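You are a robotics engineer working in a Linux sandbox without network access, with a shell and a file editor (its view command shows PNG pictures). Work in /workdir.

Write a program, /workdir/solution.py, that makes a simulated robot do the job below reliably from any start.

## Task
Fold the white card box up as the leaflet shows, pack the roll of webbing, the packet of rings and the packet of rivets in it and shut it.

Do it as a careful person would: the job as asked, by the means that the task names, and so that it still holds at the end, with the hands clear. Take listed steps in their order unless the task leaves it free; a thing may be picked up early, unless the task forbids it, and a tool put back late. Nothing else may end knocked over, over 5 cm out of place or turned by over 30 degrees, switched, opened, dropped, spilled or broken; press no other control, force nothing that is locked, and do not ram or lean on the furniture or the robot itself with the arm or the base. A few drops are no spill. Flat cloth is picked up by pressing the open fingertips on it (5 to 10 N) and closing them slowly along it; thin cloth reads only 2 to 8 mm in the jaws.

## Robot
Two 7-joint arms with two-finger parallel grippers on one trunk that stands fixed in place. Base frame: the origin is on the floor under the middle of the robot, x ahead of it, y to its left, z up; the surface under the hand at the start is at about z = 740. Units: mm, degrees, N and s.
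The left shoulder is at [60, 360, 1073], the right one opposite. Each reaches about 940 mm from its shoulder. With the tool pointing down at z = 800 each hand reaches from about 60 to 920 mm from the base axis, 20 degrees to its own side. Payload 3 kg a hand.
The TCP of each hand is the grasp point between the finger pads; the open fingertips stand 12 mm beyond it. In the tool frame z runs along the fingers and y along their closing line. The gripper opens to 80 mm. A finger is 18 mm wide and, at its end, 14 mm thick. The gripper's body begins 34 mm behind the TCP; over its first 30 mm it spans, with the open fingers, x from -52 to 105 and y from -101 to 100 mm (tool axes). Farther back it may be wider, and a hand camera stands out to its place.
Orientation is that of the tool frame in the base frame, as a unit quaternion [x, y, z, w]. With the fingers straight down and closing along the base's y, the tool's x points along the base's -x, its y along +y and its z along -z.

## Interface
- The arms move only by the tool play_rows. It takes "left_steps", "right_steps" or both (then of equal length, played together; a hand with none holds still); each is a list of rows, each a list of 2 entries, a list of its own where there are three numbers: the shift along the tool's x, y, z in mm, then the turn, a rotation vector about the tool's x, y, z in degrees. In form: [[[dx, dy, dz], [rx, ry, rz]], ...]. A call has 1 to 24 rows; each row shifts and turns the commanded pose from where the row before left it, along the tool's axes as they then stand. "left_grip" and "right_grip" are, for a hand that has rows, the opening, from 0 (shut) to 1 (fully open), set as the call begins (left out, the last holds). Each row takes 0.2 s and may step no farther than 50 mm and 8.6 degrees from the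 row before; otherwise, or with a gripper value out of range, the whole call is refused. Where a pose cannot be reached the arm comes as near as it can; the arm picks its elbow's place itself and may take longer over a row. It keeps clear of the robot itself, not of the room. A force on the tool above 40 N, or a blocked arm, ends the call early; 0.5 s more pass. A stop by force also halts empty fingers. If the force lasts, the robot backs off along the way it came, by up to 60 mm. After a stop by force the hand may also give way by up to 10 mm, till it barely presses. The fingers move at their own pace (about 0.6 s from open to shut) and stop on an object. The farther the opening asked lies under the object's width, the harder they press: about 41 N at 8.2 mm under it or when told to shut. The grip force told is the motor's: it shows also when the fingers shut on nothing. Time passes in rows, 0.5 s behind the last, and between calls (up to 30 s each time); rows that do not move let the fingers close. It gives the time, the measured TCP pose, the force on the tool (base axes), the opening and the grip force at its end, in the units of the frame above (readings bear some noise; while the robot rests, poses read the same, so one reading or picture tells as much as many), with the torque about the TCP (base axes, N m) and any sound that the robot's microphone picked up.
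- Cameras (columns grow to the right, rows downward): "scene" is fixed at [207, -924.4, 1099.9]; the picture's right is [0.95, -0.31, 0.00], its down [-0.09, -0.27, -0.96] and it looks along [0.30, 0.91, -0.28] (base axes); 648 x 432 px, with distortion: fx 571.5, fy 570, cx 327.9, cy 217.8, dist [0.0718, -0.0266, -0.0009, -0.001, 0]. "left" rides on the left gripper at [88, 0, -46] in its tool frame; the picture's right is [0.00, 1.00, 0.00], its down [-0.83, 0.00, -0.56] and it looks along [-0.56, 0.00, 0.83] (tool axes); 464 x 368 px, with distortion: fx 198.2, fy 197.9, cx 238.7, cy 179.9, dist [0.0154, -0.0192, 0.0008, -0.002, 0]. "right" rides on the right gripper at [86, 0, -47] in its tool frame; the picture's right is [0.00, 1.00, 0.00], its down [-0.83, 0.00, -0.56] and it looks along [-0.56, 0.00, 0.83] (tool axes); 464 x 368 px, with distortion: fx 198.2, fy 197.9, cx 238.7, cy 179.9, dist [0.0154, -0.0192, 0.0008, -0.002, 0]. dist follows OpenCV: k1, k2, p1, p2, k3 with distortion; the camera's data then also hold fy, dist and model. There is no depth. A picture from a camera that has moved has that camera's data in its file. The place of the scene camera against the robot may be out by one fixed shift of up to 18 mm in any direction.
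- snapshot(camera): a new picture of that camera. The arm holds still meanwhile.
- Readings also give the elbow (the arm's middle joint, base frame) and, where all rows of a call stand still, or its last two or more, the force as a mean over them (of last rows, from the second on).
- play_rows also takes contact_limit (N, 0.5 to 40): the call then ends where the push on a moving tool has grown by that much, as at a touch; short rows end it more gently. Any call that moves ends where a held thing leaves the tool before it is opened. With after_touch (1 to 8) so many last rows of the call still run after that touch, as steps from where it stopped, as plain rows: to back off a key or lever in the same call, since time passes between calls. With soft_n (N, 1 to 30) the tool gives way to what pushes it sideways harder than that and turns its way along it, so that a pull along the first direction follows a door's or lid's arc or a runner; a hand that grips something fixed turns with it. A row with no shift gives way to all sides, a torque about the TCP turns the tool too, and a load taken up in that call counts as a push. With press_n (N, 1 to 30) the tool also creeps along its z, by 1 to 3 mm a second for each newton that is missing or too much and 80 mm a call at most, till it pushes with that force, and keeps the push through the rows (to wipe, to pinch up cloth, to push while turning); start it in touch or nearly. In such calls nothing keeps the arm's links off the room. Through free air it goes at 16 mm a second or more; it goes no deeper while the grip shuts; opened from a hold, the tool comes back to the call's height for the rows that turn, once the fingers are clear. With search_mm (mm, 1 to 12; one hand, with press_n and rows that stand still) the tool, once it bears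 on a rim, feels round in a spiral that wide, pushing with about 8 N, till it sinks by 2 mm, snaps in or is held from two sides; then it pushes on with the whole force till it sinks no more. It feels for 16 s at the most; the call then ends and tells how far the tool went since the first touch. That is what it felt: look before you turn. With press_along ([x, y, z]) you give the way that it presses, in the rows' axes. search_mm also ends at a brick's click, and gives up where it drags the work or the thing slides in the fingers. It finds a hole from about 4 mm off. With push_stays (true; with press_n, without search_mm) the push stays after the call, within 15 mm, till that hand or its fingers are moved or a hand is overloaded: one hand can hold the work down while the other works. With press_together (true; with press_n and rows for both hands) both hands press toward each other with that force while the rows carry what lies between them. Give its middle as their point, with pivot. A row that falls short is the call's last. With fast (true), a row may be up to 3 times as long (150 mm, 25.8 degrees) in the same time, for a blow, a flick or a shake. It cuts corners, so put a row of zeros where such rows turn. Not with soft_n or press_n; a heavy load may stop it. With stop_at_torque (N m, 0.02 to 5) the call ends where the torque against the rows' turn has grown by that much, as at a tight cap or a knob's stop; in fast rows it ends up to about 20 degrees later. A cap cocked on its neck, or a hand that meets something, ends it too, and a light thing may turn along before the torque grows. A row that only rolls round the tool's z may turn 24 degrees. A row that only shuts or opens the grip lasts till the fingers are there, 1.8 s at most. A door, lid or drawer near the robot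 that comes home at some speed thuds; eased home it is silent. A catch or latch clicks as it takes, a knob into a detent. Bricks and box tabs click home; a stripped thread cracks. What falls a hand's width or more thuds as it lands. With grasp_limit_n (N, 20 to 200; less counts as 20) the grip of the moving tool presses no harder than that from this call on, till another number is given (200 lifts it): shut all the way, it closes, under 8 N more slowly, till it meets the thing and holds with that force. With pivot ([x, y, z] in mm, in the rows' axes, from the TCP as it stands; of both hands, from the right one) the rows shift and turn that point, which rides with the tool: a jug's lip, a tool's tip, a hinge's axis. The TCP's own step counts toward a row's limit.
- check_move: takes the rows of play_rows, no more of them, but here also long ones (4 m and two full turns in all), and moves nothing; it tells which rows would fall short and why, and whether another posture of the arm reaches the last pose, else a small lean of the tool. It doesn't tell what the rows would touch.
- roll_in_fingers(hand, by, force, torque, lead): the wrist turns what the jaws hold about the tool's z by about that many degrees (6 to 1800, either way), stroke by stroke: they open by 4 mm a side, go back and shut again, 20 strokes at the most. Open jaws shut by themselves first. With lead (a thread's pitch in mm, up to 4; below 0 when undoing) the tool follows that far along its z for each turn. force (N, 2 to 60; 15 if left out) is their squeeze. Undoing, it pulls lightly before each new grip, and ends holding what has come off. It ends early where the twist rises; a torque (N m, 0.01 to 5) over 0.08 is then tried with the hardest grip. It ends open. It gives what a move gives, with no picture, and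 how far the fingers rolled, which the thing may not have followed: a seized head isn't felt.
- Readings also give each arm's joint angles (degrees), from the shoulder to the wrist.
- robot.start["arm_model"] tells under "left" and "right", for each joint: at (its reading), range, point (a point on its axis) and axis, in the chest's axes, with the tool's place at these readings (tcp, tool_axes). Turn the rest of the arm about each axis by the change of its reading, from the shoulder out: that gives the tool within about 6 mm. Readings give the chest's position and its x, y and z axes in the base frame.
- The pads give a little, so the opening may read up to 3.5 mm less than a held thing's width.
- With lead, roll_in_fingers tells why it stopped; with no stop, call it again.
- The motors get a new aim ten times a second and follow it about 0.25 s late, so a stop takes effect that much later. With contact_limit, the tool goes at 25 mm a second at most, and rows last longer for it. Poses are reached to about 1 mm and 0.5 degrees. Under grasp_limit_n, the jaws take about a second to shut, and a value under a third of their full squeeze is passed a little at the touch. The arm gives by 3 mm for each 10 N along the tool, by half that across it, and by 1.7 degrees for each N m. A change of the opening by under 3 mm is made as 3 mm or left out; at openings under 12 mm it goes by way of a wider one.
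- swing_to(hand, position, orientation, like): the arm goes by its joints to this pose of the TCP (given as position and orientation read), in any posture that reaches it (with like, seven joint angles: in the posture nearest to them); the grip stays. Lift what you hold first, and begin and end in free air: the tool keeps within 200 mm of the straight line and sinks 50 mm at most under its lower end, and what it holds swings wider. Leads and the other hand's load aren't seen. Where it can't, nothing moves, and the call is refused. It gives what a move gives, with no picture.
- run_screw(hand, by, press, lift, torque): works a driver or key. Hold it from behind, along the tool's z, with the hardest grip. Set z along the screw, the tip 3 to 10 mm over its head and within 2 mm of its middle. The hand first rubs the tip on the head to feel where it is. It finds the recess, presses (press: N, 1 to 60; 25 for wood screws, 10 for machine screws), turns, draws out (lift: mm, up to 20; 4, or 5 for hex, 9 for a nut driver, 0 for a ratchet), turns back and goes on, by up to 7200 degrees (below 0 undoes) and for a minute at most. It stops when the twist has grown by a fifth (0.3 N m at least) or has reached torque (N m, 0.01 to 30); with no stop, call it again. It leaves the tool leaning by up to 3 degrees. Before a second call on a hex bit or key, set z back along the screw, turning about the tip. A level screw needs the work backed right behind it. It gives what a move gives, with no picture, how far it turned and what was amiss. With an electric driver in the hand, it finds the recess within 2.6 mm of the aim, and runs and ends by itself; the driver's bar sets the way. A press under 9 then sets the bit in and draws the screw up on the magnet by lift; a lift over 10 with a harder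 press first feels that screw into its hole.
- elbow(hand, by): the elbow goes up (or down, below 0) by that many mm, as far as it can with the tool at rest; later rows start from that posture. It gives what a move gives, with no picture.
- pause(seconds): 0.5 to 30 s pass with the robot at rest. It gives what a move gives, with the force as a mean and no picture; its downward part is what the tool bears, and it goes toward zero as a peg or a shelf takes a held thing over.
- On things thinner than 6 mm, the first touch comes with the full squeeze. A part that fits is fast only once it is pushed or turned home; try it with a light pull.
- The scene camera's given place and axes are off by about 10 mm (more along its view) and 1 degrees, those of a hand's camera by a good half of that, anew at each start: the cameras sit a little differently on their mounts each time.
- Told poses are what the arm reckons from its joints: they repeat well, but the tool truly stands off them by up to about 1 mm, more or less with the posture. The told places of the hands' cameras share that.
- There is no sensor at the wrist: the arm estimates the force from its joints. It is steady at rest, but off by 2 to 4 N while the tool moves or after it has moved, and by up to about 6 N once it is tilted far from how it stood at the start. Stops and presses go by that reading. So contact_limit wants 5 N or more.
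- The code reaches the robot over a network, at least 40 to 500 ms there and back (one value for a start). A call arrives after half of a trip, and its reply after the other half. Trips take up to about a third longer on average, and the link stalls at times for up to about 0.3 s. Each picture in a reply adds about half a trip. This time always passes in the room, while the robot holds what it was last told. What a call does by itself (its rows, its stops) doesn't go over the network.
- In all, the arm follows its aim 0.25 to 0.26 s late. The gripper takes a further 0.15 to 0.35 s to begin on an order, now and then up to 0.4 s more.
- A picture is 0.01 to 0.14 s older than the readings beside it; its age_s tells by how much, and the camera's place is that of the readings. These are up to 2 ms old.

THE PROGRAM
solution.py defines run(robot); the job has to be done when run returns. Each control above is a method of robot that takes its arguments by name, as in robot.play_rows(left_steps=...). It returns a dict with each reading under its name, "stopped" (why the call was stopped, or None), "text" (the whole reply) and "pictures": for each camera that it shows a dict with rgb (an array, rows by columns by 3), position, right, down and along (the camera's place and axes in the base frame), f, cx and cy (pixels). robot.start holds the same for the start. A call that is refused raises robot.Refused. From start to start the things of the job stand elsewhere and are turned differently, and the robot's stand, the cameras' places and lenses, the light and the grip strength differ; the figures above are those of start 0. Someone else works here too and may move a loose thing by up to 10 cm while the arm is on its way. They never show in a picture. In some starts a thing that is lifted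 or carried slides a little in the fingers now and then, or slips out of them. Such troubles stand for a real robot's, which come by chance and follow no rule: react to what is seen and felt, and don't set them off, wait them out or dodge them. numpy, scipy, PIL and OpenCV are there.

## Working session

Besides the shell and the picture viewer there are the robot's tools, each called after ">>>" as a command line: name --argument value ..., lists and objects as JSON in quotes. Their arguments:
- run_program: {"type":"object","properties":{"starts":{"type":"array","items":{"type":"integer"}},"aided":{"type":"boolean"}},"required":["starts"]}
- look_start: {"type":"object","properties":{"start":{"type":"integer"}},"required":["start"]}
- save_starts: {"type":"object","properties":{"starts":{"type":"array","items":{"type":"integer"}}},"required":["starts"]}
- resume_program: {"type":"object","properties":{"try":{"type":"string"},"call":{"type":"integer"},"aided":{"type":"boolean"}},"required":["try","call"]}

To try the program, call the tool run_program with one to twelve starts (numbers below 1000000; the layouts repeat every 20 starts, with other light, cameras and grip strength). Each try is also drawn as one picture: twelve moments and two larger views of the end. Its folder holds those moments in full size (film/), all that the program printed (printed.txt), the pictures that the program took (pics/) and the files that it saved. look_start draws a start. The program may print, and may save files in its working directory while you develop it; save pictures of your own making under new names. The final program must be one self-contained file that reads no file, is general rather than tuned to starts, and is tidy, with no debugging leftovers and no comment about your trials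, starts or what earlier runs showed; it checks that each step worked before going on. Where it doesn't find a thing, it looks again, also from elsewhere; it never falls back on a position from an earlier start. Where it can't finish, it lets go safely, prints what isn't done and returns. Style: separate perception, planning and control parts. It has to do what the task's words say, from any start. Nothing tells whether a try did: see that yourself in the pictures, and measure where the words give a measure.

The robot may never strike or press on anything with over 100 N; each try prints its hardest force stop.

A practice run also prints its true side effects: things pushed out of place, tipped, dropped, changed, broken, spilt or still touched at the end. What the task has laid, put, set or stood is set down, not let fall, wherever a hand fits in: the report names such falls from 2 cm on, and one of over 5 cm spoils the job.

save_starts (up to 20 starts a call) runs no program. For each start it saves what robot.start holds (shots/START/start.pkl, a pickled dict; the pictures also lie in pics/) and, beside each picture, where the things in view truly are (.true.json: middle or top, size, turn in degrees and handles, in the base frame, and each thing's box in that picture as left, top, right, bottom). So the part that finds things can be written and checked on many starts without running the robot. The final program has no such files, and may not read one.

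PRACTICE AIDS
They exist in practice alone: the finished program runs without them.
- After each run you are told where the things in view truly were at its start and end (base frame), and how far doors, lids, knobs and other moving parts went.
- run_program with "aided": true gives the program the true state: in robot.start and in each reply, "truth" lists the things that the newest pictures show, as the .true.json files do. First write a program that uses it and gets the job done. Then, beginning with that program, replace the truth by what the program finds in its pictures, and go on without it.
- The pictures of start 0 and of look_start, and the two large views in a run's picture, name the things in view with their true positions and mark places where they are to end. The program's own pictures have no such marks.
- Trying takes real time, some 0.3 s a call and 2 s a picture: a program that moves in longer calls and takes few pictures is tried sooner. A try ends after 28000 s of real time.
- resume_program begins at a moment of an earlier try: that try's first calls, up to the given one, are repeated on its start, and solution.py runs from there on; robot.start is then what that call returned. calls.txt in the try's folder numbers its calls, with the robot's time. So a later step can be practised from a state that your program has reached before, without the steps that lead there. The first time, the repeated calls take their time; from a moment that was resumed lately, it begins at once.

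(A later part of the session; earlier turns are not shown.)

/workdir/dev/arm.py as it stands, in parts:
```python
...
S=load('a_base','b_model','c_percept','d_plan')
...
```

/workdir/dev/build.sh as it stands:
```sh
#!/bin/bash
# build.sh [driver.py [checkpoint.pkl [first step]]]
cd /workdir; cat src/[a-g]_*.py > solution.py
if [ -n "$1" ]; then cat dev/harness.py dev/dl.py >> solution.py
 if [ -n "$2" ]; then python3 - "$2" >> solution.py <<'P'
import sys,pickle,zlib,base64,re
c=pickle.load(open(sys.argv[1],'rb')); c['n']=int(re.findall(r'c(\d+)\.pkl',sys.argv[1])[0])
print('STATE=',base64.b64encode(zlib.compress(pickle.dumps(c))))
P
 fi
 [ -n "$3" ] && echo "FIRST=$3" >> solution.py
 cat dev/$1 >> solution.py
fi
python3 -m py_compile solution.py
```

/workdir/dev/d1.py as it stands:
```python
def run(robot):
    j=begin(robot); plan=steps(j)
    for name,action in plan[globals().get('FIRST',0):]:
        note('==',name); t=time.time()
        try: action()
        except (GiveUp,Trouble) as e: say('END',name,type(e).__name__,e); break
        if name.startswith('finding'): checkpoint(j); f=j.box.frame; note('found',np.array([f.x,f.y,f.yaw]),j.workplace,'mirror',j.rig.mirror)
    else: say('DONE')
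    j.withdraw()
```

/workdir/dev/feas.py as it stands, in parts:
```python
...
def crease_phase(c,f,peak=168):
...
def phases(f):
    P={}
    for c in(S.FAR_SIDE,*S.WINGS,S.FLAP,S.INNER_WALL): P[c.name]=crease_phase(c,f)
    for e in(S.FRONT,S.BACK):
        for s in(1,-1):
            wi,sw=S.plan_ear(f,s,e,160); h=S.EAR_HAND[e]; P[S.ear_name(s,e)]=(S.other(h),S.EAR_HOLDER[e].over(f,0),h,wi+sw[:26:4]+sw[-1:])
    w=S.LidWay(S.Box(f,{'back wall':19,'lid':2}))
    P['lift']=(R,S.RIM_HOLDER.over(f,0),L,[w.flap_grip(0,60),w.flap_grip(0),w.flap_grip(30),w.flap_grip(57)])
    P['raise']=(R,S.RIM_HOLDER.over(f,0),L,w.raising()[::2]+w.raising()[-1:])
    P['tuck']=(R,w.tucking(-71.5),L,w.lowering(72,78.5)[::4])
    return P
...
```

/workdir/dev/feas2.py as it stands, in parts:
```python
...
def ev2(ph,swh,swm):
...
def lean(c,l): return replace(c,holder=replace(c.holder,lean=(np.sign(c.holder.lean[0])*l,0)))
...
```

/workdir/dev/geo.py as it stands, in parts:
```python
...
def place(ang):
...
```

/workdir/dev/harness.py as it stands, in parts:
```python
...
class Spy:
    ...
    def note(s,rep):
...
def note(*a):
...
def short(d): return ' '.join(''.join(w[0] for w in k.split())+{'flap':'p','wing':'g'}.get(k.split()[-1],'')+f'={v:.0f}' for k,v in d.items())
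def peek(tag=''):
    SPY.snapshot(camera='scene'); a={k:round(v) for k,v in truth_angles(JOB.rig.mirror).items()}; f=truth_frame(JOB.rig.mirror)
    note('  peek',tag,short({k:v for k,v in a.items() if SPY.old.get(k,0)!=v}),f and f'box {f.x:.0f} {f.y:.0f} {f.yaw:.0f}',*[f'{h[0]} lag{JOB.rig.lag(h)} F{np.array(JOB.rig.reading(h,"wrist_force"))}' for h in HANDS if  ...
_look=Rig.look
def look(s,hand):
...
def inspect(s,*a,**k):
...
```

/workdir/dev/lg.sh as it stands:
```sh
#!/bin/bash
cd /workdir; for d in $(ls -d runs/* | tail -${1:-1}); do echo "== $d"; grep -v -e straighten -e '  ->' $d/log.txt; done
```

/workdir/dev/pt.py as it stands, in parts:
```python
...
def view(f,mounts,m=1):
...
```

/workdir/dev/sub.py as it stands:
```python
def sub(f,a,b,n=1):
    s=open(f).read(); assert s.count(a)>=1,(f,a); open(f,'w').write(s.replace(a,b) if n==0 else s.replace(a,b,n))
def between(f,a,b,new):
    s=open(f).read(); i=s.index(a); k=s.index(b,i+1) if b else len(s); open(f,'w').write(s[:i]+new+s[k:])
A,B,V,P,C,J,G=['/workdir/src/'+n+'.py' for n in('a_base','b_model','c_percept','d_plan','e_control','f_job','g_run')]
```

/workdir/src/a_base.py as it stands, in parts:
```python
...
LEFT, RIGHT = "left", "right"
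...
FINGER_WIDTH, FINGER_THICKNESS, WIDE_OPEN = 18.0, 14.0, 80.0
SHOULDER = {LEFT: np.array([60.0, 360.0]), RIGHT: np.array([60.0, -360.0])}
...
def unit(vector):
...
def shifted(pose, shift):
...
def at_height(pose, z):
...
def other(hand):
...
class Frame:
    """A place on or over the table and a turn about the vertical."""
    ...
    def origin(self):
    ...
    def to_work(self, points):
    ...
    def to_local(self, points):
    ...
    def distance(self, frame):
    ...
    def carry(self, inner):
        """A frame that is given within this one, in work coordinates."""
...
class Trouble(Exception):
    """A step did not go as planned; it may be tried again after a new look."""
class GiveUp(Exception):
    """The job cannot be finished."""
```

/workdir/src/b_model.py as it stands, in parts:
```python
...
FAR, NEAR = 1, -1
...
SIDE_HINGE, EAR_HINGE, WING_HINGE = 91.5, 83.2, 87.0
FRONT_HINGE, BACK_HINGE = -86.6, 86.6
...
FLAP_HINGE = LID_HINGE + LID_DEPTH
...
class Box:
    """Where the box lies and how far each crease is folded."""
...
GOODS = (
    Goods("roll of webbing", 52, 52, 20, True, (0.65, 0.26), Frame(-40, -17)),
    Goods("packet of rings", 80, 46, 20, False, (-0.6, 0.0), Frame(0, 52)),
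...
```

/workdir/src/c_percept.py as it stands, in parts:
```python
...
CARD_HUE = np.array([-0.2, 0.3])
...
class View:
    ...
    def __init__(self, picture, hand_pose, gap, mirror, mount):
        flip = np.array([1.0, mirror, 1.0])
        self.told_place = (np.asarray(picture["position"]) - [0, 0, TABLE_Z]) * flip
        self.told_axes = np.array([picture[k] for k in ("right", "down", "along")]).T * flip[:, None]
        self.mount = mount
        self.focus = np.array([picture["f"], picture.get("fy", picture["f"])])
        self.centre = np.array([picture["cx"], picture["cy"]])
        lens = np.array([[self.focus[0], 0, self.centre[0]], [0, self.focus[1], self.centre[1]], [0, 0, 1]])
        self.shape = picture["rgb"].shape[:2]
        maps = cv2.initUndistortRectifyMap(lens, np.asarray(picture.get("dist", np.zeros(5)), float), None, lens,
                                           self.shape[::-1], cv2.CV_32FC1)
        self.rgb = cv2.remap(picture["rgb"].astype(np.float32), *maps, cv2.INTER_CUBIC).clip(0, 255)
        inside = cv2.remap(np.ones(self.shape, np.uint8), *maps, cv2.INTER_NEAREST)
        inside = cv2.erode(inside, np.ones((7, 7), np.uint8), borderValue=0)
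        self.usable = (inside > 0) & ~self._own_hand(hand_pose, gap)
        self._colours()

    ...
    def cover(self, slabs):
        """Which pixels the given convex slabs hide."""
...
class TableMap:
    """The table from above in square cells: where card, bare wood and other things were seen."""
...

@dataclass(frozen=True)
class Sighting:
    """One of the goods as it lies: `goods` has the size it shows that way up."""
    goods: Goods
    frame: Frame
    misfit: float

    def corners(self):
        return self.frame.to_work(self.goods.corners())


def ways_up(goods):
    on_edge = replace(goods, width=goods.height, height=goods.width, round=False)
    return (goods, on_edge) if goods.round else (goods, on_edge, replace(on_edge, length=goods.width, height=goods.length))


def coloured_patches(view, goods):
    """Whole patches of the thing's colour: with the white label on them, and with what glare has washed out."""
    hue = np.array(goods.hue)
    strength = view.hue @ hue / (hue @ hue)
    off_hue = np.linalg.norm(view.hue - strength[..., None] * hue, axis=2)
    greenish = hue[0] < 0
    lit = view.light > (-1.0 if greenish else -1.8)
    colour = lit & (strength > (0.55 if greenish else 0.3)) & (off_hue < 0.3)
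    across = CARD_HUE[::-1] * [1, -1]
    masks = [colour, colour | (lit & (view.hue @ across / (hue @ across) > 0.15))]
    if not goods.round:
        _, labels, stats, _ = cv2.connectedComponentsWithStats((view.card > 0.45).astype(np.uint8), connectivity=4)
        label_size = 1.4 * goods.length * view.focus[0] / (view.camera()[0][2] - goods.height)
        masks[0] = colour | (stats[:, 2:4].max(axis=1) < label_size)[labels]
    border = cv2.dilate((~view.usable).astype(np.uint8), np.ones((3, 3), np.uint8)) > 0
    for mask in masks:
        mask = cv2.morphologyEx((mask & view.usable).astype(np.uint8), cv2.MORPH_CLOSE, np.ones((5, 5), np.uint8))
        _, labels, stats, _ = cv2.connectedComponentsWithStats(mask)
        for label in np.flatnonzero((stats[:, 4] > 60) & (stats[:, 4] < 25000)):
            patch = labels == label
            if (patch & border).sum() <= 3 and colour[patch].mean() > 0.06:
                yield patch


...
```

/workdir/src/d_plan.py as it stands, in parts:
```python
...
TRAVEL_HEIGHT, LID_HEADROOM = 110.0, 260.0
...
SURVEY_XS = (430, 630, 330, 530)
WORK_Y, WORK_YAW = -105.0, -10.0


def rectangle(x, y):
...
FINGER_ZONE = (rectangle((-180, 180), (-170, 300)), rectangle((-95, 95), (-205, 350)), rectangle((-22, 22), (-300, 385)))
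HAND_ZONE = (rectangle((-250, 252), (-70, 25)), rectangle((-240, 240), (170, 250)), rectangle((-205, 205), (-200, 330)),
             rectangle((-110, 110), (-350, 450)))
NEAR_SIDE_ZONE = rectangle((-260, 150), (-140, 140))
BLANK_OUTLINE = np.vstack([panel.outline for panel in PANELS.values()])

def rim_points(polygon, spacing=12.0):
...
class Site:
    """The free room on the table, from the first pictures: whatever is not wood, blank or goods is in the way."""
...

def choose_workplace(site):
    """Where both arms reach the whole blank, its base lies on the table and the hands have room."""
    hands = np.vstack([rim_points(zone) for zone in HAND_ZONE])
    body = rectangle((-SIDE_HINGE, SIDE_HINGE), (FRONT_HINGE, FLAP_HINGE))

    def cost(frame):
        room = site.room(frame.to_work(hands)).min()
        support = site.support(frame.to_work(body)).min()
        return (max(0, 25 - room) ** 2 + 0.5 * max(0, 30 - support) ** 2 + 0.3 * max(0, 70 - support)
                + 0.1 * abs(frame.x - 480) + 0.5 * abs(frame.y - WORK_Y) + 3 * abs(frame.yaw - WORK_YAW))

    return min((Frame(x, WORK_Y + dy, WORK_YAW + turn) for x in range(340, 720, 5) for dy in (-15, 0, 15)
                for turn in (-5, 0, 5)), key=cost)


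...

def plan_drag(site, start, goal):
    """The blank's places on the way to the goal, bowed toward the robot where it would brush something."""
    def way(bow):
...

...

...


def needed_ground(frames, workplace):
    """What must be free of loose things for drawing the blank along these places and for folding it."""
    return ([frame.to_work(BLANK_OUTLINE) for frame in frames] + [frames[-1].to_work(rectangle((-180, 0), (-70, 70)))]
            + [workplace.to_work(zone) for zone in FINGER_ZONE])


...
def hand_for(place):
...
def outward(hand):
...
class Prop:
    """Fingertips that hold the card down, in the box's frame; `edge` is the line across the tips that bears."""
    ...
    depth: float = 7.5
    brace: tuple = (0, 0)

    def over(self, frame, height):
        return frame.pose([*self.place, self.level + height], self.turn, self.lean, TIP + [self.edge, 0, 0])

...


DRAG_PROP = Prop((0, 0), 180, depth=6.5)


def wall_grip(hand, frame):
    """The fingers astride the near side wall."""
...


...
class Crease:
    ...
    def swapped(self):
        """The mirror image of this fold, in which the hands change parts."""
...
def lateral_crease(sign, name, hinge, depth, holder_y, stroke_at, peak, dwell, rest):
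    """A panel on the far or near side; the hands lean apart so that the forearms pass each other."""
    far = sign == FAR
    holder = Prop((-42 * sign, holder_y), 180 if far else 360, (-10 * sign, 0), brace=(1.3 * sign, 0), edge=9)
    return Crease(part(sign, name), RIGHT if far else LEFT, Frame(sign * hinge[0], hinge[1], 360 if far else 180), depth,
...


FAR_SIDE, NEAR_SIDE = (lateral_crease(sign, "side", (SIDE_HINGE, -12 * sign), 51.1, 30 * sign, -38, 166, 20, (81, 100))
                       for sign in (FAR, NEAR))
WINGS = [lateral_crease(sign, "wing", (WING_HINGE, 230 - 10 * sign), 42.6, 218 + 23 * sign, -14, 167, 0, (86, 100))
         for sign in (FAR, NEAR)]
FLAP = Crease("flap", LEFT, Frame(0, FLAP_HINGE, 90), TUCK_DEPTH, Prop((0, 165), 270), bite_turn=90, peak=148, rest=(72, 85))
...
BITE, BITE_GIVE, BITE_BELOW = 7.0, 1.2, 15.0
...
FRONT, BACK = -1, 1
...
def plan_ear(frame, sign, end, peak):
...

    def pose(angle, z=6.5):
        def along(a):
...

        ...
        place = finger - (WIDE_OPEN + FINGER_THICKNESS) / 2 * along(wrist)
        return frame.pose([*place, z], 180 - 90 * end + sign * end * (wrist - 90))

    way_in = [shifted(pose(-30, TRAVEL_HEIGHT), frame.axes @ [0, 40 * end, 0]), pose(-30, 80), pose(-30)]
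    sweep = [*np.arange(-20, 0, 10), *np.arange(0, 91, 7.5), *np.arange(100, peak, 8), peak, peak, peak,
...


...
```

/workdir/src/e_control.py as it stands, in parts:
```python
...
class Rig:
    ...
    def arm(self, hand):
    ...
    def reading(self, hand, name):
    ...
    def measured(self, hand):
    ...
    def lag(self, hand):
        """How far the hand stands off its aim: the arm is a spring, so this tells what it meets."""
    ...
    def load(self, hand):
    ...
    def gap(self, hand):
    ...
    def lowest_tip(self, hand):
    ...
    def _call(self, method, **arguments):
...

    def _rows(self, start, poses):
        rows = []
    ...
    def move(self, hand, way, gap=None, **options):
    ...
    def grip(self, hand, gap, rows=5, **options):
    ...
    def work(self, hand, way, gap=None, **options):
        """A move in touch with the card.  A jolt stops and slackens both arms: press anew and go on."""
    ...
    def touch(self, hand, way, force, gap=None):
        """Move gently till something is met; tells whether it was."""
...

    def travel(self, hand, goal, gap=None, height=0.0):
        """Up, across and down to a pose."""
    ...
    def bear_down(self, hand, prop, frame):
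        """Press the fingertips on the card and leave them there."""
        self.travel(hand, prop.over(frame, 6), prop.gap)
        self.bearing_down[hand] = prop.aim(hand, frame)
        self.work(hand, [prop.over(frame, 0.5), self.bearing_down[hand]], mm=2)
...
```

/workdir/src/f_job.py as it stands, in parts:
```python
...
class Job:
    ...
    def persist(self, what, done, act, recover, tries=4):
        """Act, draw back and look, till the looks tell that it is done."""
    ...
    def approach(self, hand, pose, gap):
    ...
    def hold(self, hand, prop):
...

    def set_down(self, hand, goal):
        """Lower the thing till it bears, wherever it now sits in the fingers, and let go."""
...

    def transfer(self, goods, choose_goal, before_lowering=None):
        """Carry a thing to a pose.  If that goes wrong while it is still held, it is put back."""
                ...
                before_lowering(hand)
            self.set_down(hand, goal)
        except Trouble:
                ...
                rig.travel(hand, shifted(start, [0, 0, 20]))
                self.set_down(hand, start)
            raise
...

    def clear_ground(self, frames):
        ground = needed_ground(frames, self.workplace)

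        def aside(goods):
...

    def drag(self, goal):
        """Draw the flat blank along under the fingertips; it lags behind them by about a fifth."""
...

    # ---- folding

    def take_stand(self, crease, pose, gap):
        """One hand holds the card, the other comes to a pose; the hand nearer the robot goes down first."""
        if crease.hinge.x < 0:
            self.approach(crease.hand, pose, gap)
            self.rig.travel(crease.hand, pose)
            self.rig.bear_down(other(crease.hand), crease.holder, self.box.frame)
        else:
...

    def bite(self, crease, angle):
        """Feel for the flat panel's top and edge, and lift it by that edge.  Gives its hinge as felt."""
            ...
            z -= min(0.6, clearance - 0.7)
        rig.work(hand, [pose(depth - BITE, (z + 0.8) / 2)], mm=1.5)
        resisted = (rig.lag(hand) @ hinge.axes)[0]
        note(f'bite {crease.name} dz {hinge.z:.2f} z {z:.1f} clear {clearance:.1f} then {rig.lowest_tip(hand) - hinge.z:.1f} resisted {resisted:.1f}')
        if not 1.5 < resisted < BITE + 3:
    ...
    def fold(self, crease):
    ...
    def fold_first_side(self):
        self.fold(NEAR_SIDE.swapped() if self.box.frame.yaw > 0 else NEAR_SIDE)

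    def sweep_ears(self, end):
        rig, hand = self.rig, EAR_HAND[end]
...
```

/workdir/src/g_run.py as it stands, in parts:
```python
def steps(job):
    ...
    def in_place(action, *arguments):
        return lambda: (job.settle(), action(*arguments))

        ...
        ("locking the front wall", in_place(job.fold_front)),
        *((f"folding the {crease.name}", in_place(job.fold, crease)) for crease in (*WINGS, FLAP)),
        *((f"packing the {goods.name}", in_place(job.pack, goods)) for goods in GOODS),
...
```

```bash
cd /workdir && bash dev/lg.sh 1 | sed 's/np.float64//g' | cut -c1-220 | tail -50
```

```text
== runs/080_start13
[27] 3.5 4 {} (0, 50) moved [0. 8. 0.] -1.0 [0.7 0.4 3.7] 11.1 [0. 0. 0.] 3.1 stopped in row 6 (right hand): the force on the tool passed its limit 
[34] 3.5 10 {} (0, 50) moved [0. 1. 0.] 0.0 [0.3 0.1 3.7] 9.7 [0. 0. 0.] 1.2 stopped in row 2 (right hand): the force on the tool passed its limit 
[41] 3.5 4 {} (0, -50) moved [  0. -19.   0.] 0.0 [0.5 0.1 3.8] 8.7 [0.5 1.3 3.6] 11.0 ok
[46] 3.5 4 {} (-40, 0) moved [-24.  -1.   0.] -1.0 [ 0.3 -0.1  3.8] 8.6 [ 1.3 -0.2  3.7] 7.8 ok
[51] 3.5 4 {} (40, 0) moved [0. 0. 0.] 0.0 [ 0.6 -0.   3.9] 9.6 [0. 0. 0.] 1.7 stopped in row 3 (right hand): the force on the tool passed its limit 
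[59] 1 4 {'press_n': 6} (0, 50) moved [ 3. 17.  0.] 0.0 [0.2 0.1 1.1] 6.2 [-0.7 -0.3  1.2] 3.7 ok
[67] 1 4 {'press_n': 6} (0, -50) moved [  2. -10.   0.] 0.0 [-0.3 -0.2  1.3] 5.5 [-0.4 -0.3  1.4] 15.7 ok
[75] 1 4 {'press_n': 6} (-40, 0) moved [-20.   0.   0.] -1.0 [ 0.4 -0.1  1.2] 4.4 [-0.5 -0.4  1.3] 6.5 ok
[83] 1 4 {'press_n': 6} (40, 0) moved [13.  1.  0.] 1.0 [-0.  -0.1  1.2] 5.7 [0. 0. 0.] 0.7 stopped in row 10 (right hand): the force on the tool passed its limit
[90] 5 2 {} (0, -40) moved [-1. -8.  0.] 0.0 [0.8 0.3 5.1] 16.9 [0. 0. 0.] 1.1 stopped in row 10 (right hand): the force on the tool passed its limit
```

```bash
cd /workdir/dev && cat > feas3.py <<'E'
from feas2 import *
LAY=[(493,-49,0),(481,-182,4),(535,-139,12),(465,-39,13),(475,-110,23),(440,-10,12),(396,-14,-25),(582,99,29),(527,5,-19),(450,-105,10),(459,-1,-14),(478,-83,19),(486,-74,26),(481,-237,11),(443,-92,-13),(533,4,20),(429,-54,-14),(567,88,20),(443,-159,2),(678,-32,24),(500,150,-20),(500,150,5),(500,-180,-20)]
c=lean(S.NEAR_SIDE,18)
for n,l in enumerate(LAY):
    f=S.Frame(*l); print(n,l,*[f'|{"sw" if k else "pl"}{sw} '+ev2(crease_phase(c.swapped() if k else c,f),sw,40) for k in(0,1) for sw in(80,140)],flush=True)
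def sw(c):
    d=c.swapped(); return replace(d,hinge=replace(d.hinge,y=d.hinge.y+460),holder=replace(d.holder,place=(d.holder.place[0],d.holder.place[1]+460)))
for l in((610,-105,-5),(610,-105,-10),(560,-105,-5),(560,-105,0),(610,-105,0)):
    print('fw',l,*[f'|{s} '+ev2(crease_phase(sw(lean(S.WINGS[0],18)),S.Frame(*l)),40,s) for s in(40,100,160)])
for l in((355,-105,-5),(355,-85,-5),(380,-105,-5)):
    print('nw',l,*[f'|{s} '+ev2(crease_phase(k(lean(S.WINGS[1],18)),S.Frame(*l)),s,40) for s in(100,160) for k in(lambda c:c,sw)])
E
python3 feas3.py
```

```text
0 (493, -49, 0) |pl80   765  1865     |pl140  1265  2665     |sw80  1456  2856     |sw140  2056  33hh    
1 (481, -182, 4) |pl80   165   465     |pl140   765  1765     |sw80  27hh  3355     |sw140  27hh  33hh    
2 (535, -139, 12) |pl80   165   265     |pl140   165   965     |sw80  27hh  1855     |sw140  27hh  2655    
3 (465, -39, 13) |pl80   265   965     |pl140  1065  2365     |sw80  2756  33hh     |sw140  27hh  33hh    
4 (475, -110, 23) |pl80   165   165     |pl140   165  1065     |sw80  27hh   155     |sw140  27hh   955    
5 (440, -10, 12) |pl80   765  1365     |pl140  1365  2765     |sw80  2356  33hh     |sw140  27hh  33hh    
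6 (396, -14, -25) |pl80  27hh  33hh     |pl140  27hh  33hh     |sw80   156   756     |sw140   856  1756    
7 (582, 99, 29) |pl80   065   165     |pl140   065   165     |sw80  2656  33hh     |sw140  27hh  33hh    
8 (527, 5, -19) |pl80  27hh  33hh     |pl140  27hh  33hh     |sw80   156   556     |sw140   656  1356    
9 (450, -105, 10) |pl80   165   765     |pl140  1065  2465     |sw80  27hh  1255     |sw140  27hh  2255    
10 (459, -1, -14) |pl80  2365  33hh     |pl140  27hh  33hh     |sw80   656  1256     |sw140  1056  2356    
11 (478, -83, 19) |pl80   165   465     |pl140   465  1265     |sw80  27hh  1055     |sw140  27hh  2655    
12 (486, -74, 26) |pl80   165   165     |pl140   165   265     |sw80  27hh  1655     |sw140  27hh  33hh    
13 (481, -237, 11) |pl80   165   165     |pl140   065   665     |sw80  27hh   155     |sw140  27hh   155    
14 (443, -92, -13) |pl80  1465  2865     |pl140  27hh  33hh     |sw80   956  2156     |sw140  1356  2756    
15 (533, 4, 20) |pl80   065   465     |pl140   365  1165     |sw80  27hh  33hh     |sw140  27hh  33hh    
16 (429, -54, -14) |pl80  1965  33hh     |pl140  27hh  33hh     |sw80   756  1856     |sw140  1356  2155    
17 (567, 88, 20) |pl80   065   465     |pl140   165   665     |sw80  1856  3256     |sw140  27hh  33hh    
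18 (443, -159, 2) |pl80   565   965     |pl140  1165  2565     |sw80  27hh  33hh!  1 |sw140  27hh  33hh!  1
19 (678, -32, 24) |pl80   065   065!  2 |pl140   065   065!  2 |sw80  27hh  33hh     |sw140  27hh  33hh    
20 (500, 150, -20) |pl80  27hh   155     |pl140  27hh   655     |sw80   156   156     |sw140   156   656    
21 (500, 150, 5) |pl80  1665  3065     |pl140  2765  33hh     |sw80   756  1356     |sw140  1756  3256    
22 (500, -180, -20) |pl80  1065  2365     |pl140  27hh  33hh     |sw80   656  1456     |sw140   856  1856    
fw (610, -105, -5) |40   156   056     |100   156   156     |160   056   156    
fw (610, -105, -10) |40   156   156     |100   056   056     |160   156   156    
fw (560, -105, -5) |40   056   156     |100   156   156     |160   256   256    
fw (560, -105, 0) |40   156   056     |100   156   156     |160   256   456    
fw (610, -105, 0) |40   056   156     |100   15h   156     |160   15h   356    
nw (355, -105, -5) |100  16hh  2655     |100   156   756     |160  16hh  28hh     |160  16hh  2556    
nw (355, -85, -5) |100  16hh   155     |100   156   556     |160  16hh   655     |160   756  1356    
nw (380, -105, -5) |100  16hh  28hh     |100   256   556     |160  16hh  28hh     |160   956  1556    
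```

```bash
cd /workdir/dev && python3 - <<'E'
from sub import *
# ---- planning
sub(P,"WORK_Y, WORK_YAW = -105.0, -10.0\n","WORK_Y, WORK_YAW = -105.0, -10.0\nLEAST_REACH, MOST_REACH = 285.0, 790.0\n")
sub(P,"BLANK_OUTLINE =","""# The hands' poses that come nearest to a shoulder and farthest from one.
NEAR_WING_SPOT, NEAR_EAR_SPOT, FAR_WING_SPOT, FAR_EAR_SPOT = (-150, 245), (-121, -66), (152, 220), (100, 80)
BLANK_OUTLINE =""")
between(P,"def choose_workplace(site):","def plan_drag(",'''def reach(hand, frame, spot):
    return np.linalg.norm(frame.to_work(spot) - SHOULDER[hand])


def choose_workplace(site):
    """Where both arms reach the whole blank, its base lies on the table and the hands have room."""
    hands = np.vstack([rim_points(zone) for zone in HAND_ZONE])
    body = rectangle((-SIDE_HINGE, SIDE_HINGE), (FRONT_HINGE, FLAP_HINGE))

    def cost(frame):
        room = site.room(frame.to_work(hands)).min()
        support = site.support(frame.to_work(body)).min()
        strain = (max(0, LEAST_REACH - reach(LEFT, frame, NEAR_WING_SPOT)) + max(0, LEAST_REACH - reach(RIGHT, frame, NEAR_EAR_SPOT))
                  + 0.4 * max(0, reach(RIGHT, frame, FAR_WING_SPOT) - MOST_REACH)
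                  + 5 * max(0, reach(LEFT, frame, FAR_EAR_SPOT) + 20 - MOST_REACH))
        return (max(0, 12 - room) ** 2 + 0.5 * max(0, 30 - room) + 0.2 * max(0, 20 - support) ** 2 + 0.3 * max(0, 70 - support)
                + strain + 0.1 * abs(frame.x - 480) + 0.5 * abs(frame.y - WORK_Y) + 3 * abs(frame.yaw - WORK_YAW))

    return min((Frame(x, WORK_Y + dy, WORK_YAW + turn) for x in range(340, 720, 5) for dy in (-15, 0, 15)
                for turn in (-5, 0, 5)), key=cost)


def far_wing_place(workplace):
    """The workplace, shifted toward the right shoulder if the far wing lies beyond that arm's reach."""
    x, y = workplace.to_work(FAR_WING_SPOT) - SHOULDER[RIGHT]
    return replace(workplace, y=workplace.y - max(0, y - np.sqrt(max(0, MOST_REACH ** 2 - x ** 2))))


def first_crease(frame):
    """The near side, with the hands' parts chosen so that the arms do not cross."""
    return NEAR_SIDE.swapped() if frame.yaw > 0 else NEAR_SIDE


def choose_first_place(site, start):
    """The nearest place at which both hands can fold the blank's near side without turning it."""
    crease = first_crease(start)

    def cost(frame):
        room = min(site.room(frame.to_work(rim_points(NEAR_SIDE_ZONE))).min(), site.room(frame.to_work(BLANK_OUTLINE)).min() + 10)
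        support = site.support(frame.to_work([(-135, -15), (-135, 15)])).min()
        cramp = LEAST_REACH + 15 - reach(crease.hand, frame, (-165, 50 * outward(crease.hand)))
        shortfall = max(0, 15 - room) + max(0, -support) + max(0, cramp) + max(0, abs(frame.y) - 115) + max(0, frame.x - 700)
        return 5 * shortfall + abs(start.to_local(frame.origin)).sum()

    return min((start.carry(Frame(dx, dy)) for dx in range(-100, 101, 10) for dy in range(-250, 251, 10)), key=cost)


''')
sub(P,'''def needed_ground(frames, workplace):
    """What must be free of loose things for drawing the blank along these places and for folding it."""
    return ([frame.to_work(BLANK_OUTLINE) for frame in frames] + [frames[-1].to_work(rectangle((-180, 0), (-70, 70)))]
            + [workplace.to_work(zone) for zone in FINGER_ZONE])''','''def needed_ground(frames, workplace):
    """What must be free of loose things for moving the blank along these places and for folding it."""
    return ([frame.to_work(BLANK_OUTLINE) for frame in frames] + [frames[-1].to_work(rectangle((-180, 0), (-70, 70)))]
            + [workplace.to_work(zone) for zone in FINGER_ZONE])''')
sub(P,"def plan_drag(","def plan_slide(")
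sub(P,"    brace: tuple = (0, 0)\n","    brace: tuple = (0, 0)\n    elbow_drop: float = 0.0\n")
between(P,"DRAG_PROP =","def wall_grip(",'''@dataclass(frozen=True)
class Push:
    """The open fingers' sides push the flat blank by an edge, along the one of its axes on which the goal lies farther."""
    start: Frame
    goal: Frame

    @property
    def shift(self):
        x, y, _ = self.start.to_local(self.goal.origin)
        return np.array([x, 0.0] if abs(x) > abs(y) else [0.0, y])

    @property
    def contact(self):
        """The middle between the fingers as they meet the edge, in the box's frame."""
        direction = unit(self.shift)
        edge = BLANK_OUTLINE[np.argmin(BLANK_OUTLINE @ direction)] @ direction
        return (edge - FINGER_WIDTH / 2) * direction + [0, 30 * abs(direction[0])]

    @property
    def hand(self):
        return hand_for(self.start.carry(Frame(*(self.contact + self.shift / 2))))

    def places(self):
        return [self.start.carry(Frame(*(t * self.shift))) for t in np.linspace(0, 1, 5)]

    def pose(self, along, z):
        turn = 180 if self.shift[0] else 180 - 90 * outward(self.hand)
        return self.start.pose([*(self.contact + along * unit(self.shift)), z], turn)

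    def fingers(self):
        """The ground on which they come down."""
        pose = self.pose(-10, 0)
        return Frame(*pose[:2], pose[3]).to_work(rectangle((-12, 12), (-60, 60)))


''')
sub(P,"    holder = Prop((-42 * sign, holder_y), 180 if far else 360, (-10 * sign, 0), brace=(1.3 * sign, 0), edge=9)",
      "    holder = Prop((-42 * sign, holder_y), 180 if far else 360, (-16 * sign, 0), brace=(1.3 * sign, 0), edge=9,\n                  elbow_drop=0 if far else 20)")
sub(P,'''    def pose(angle, z=6.5):''','''    def pose(angle, z=6.5, lean=0):''')
sub(P,"180 - 90 * end + sign * end * (wrist - 90))","180 - 90 * end + sign * end * (wrist - 90), (lean, 0))")
sub(P,"    way_in = [shifted(pose(-30, TRAVEL_HEIGHT), frame.axes @ [0, 40 * end, 0]), pose(-30, 80), pose(-30)]",
      "    from_shoulder = 12 if (sign, end) == (NEAR, FRONT) else 0\n    way_in = [shifted(pose(-30, TRAVEL_HEIGHT, 1.5 * from_shoulder), frame.axes @ [0, 40 * end, 0]),\n              pose(-30, 80, from_shoulder), pose(-30)]")
sub(B,"Frame(-40, -17)","Frame(-40, -9)")
# ---- perception
sub(V,'''def coloured_patches(view, goods):
    """Whole patches of the thing's colour: with the white label on them, and with what glare has washed out."""
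    hue = np.array(goods.hue)
    strength = view.hue @ hue / (hue @ hue)
    off_hue = np.linalg.norm(view.hue - strength[..., None] * hue, axis=2)
    greenish = hue[0] < 0
    lit = view.light > (-1.0 if greenish else -1.8)
    colour = lit & (strength > (0.55 if greenish else 0.3)) & (off_hue < 0.3)
    across = CARD_HUE[::-1] * [1, -1]
    masks = [colour, colour | (lit & (view.hue @ across / (hue @ across) > 0.15))]
''','''def colour_masks(view, goods):
    """The pixels of the thing's colour, and these with the ones that glare has washed out."""
    hue = np.array(goods.hue)
    strength = view.hue @ hue / (hue @ hue)
    off_hue = np.linalg.norm(view.hue - strength[..., None] * hue, axis=2)
    greenish = hue[0] < 0
    lit = view.light > (-1.0 if greenish else -1.8)
    colour = lit & (strength > (0.55 if greenish else 0.3)) & (off_hue < 0.3)
    across = CARD_HUE[::-1] * [1, -1]
    return [colour, colour | (lit & (view.hue @ across / (hue @ across) > 0.15))]


def rides_along(goods, before, after):
    """Whether the thing between the fingers has kept its place in the picture while the hand moved."""
    near = before.cover([before.hand_pose[:3] + goods.corners() * [1.6, 1.6, 3] - [0, 0, 40]]) > 0
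    first, second = (colour_masks(view, goods)[0] & near for view in (before, after))
    note('rides', round((first & second).sum() / max(1, (first | second).sum()), 2), first.sum())
    return (first & second).sum() > 0.72 * max(200, (first | second).sum())


def coloured_patches(view, goods):
    """Whole patches of the thing's colour, with the white label on them."""
    masks = colour_masks(view, goods)
    colour = masks[0]
''')
sub(V,"        self.mount = mount\n","        self.mount = mount\n        self.hand_pose = hand_pose\n")
# ---- control
sub(C,'''        self.travel(hand, prop.over(frame, 6), prop.gap)
''','''        if prop.elbow_drop:
            self.travel(hand, at_height(prop.over(frame, 0), TRAVEL_HEIGHT), prop.gap)
            self.spread_elbow(hand, prop.elbow_drop)
        self.travel(hand, prop.over(frame, 6), prop.gap)
''')
sub(C,"    def _rows(self",'''    def spread_elbow(self, hand, drop):
        """Swing the elbow out and down, which turns the forearm away from the other hand."""
        note('elbow', hand, np.round(self.reading(hand, "joint angles")), self.reading(hand, "elbow"))
        self._call(self.robot.elbow, hand=self.arm(hand), by=-drop)
        note('   =>', np.round(self.reading(hand, "joint angles")), self.reading(hand, "elbow"), self.lag(hand))

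    def _rows(self''')
# ---- job
between(J,"    def set_down(self, hand, goal):","    def transfer(",'''    def let_go(self, hand, goods):
        """Open the fingers.  The roll's soft rim may cling to one, so the hand rises a little and looks."""
        rig, pose, width = self.rig, self.rig.aim[hand], self.rig.gap(hand)
        if not goods.round:
            return rig.grip(hand, width + 11)
        for turn in (15, -15, 30, -30):
            rig.grip(hand, WIDE_OPEN)
            before = rig.look(hand)
            rig.move(hand, [shifted(pose, [0, 0, 16])], mm=8)
            if not rides_along(goods, before, rig.look(hand)):
                return
            rig.move(hand, [pose, pose + [0, 0, 0, turn, 0, 0]], mm=4)
            rig.grip(hand, width + 2)
        raise GiveUp(f"the {goods.name} clings to a finger")

    def set_down(self, hand, goods, goal):
        """Lower the thing till it bears, wherever it now sits in the fingers, and let go."""
        self.rig.move(hand, [shifted(goal, [0, 0, 13])], mm=15)
        self.rig.touch(hand, [shifted(goal, [0, 0, -1.5])], 7)
        self.let_go(hand, goods)

''')
sub(J,"self.set_down(hand, goal)","self.set_down(hand, goods, goal)")
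sub(J,"self.set_down(hand, start)","self.set_down(hand, goods, start)")
sub(J,'''    def clear_ground(self, frames):
        ground = needed_ground(frames, self.workplace)
''','''    def clear_ground(self, frames, more=()):
        ground = needed_ground(frames, self.workplace) + list(more)
''')
between(J,"    def drag(self, goal):","    # ---- folding",'''    def push(self, goal):
        rig, push = self.rig, Push(self.box.frame, goal)
        self.clear_ground(push.places(), [push.fingers()])
        self.approach(push.hand, push.pose(-10, 0), WIDE_OPEN)
        rig.travel(push.hand, push.pose(-10, 6))
        z = rig.skim(push.hand, lambda height: push.pose(-10, height), 0.0, 1.4)
        self.box = Box(push.places()[-1])
        rig.move(push.hand, [push.pose(np.linalg.norm(push.shift), z)], mm=6)
        rig.move(push.hand, [push.pose(np.linalg.norm(push.shift) - 5, z + 8)])

    def draw_in_blank(self):
        goal = choose_first_place(self.site, self.box.frame)
        note('first place', goal)
        self.persist("pushing the flat box within reach", lambda: self.box.frame.distance(goal) < 18,
                     lambda: self.push(goal), lambda: self.inspect(60), tries=6)
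        self.clear_ground([self.box.frame])

    def slide(self, place):
        """Take the box by its near side wall and slide it to a place."""
        rig = self.rig
        frames = plan_slide(self.site, self.box.frame, place)
        self.clear_ground(frames)
        hand = hand_for(Frame(y=frames[0].y + frames[-1].y))
        grips = [wall_grip(hand, frame) for frame in frames]
        self.approach(hand, grips[0], 44)
        rig.travel(hand, grips[0])
        try:
            rig.grip(hand, 0, rows=6, grasp_limit_n=20)
            if rig.gap(hand) < 1:
                raise Trouble("the fingers missed the side wall")
            self.box = replace(self.box, frame=place)
            rig.move(hand, [shifted(grip, [0, 0, 1.5]) for grip in grips] + grips[-1:], mm=8, degrees=2)
        finally:
            rig.grip(hand, 44, grasp_limit_n=200)

    def settle(self, place):
        def placed():
            frame = self.box.frame
            return frame.distance(place) < 15 and abs(frame.yaw - place.yaw) < 4

        self.persist("sliding the box into place", placed, lambda: self.slide(place), self.inspect)
        self.clear_ground([self.box.frame])

''')
between(J,"    def take_stand(","    def bite(",'''    def take_stand(self, crease, pose, gap):
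        """One hand holds the card, the other comes to a pose."""
        self.hold(other(crease.hand), crease.holder)
        self.rig.travel(crease.hand, pose, gap)

''')
between(J,"        z = 0.9\n","        rig.work(hand, [pose(depth - BITE","        z = rig.skim(hand, lambda height: pose(depth + 3, height), hinge.z, 0.9)\n")
sub(J," z {z:.1f} clear {clearance:.1f} then"," z {z:.1f} then")
sub(C,"    def travel(self",'''    def skim(self, hand, pose_at, floor, height):
        """Bring the fingertips down to this height over the floor, as measured.  Gives the aim that it took."""
        aim = height
        for _ in range(4):
            self.work(hand, [pose_at(aim)], mm=0.5)
            excess = self.lowest_tip(hand) - floor - height
            if excess < 0.1:
                break
            aim -= min(0.6, excess + 0.2)
        return aim

    def travel(self''')
sub(J,"self.fold(NEAR_SIDE.swapped() if self.box.frame.yaw > 0 else NEAR_SIDE)","self.fold(first_crease(self.box.frame))")
sub(G,"        return lambda: (job.settle(), action(*arguments))","        return lambda: (job.settle(job.workplace), action(*arguments))")
sub(G,'''        *((f"folding the {crease.name}", in_place(job.fold, crease)) for crease in (*WINGS, FLAP)),''','''        ("folding the far wing", job.fold_far_wing),
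        ("folding the near wing", in_place(job.fold, NEAR_WING)),
        ("folding the flap", in_place(job.fold, FLAP)),''')
sub(P,'''WINGS = [lateral_crease(sign, "wing", (WING_HINGE, 230 - 10 * sign), 42.6, 218 + 23 * sign, -14, 167, 0, (86, 100))
         for sign in (FAR, NEAR)]''','''FAR_WING, NEAR_WING = (lateral_crease(sign, "wing", (WING_HINGE, 230 - 10 * sign), 42.6, 218 + 23 * sign, -14, 167, 0, (86, 100))
                       for sign in (FAR, NEAR))''')
sub(J,"    def sweep_ears(",'''    def fold_far_wing(self):
        self.settle(far_wing_place(self.workplace))
        self.fold(FAR_WING)

    def sweep_ears(''')
sub('feas.py','*S.WINGS','S.FAR_WING,S.NEAR_WING')
sub('harness.py',"def peek(tag=''):\n","def peek(tag=''):\n    if not globals().get('PEEK',1): return\n")
E
cat > t7.py <<'E'
from arm import *
import glob
for f in sorted(glob.glob('/workdir/runs/*/c020.pkl')):
    c=pickle.load(open(f,'rb')); s=S.Site.__new__(S.Site); s.map=S.TableMap([]); s._room,s._support=[x.astype(float) for x in c['site']]
    w=S.choose_workplace(s); g=S.choose_first_place(s,S.Frame(*c['box'][:3]))
    print(f[14:],np.round(c['box'][:3]),w,S.far_wing_place(w).y,g.origin.round(),[round(S.reach(h,w,p)) for h,p in(('left',S.NEAR_WING_SPOT),('right',S.NEAR_EAR_SPOT),('right',S.FAR_WING_SPOT),('left',S.FAR_EAR_SPOT))])
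E
python3 t7.py; cd ..; bash dev/build.sh d1.py
```

```text
052_start19/c020.pkl [677. -31.  24.] Frame(x=590, y=-105.0, yaw=-10.0, z=0.0) -220.52222602978833 [677. -31.   0.] [469, 452, 845, 759]
052_start4/c020.pkl [ 475. -110.   23.] Frame(x=430, y=-105.0, yaw=-10.0, z=0.0) -105.0 [ 475. -110.    0.] [330, 319, 714, 629]
052_start5/c020.pkl [440. -10.  12.] Frame(x=360, y=-105.0, yaw=-5.0, z=0.0) -105.0 [440. -10.   0.] [270, 265, 659, 566]
053_start4/c020.pkl [ 475. -110.   23.] Frame(x=430, y=-105.0, yaw=-10.0, z=0.0) -105.0 [ 475. -110.    0.] [330, 319, 714, 629]
058_start4/c020.pkl [ 475. -110.   23.] Frame(x=425, y=-105.0, yaw=-10.0, z=0.0) -105.0 [ 475. -110.    0.] [326, 315, 710, 625]
074_start13/c020.pkl [ 481. -235.   10.] Frame(x=410, y=-105.0, yaw=-10.0, z=0.0) -105.0 [ 458. -107.    0.] [315, 304, 698, 614]
074_start19/c020.pkl [677. -31.  24.] Frame(x=590, y=-105.0, yaw=-10.0, z=0.0) -220.52222602978833 [677. -31.   0.] [469, 452, 845, 759]
074_start5/c020.pkl [440. -10.  13.] Frame(x=360, y=-105.0, yaw=-5.0, z=0.0) -105.0 [440. -10.   0.] [270, 265, 659, 566]
074_start6/c020.pkl [396. -14. -25.] Frame(x=370, y=-105.0, yaw=-5.0, z=0.0) -105.0 [396. -14.   0.] [276, 271, 666, 573]
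```

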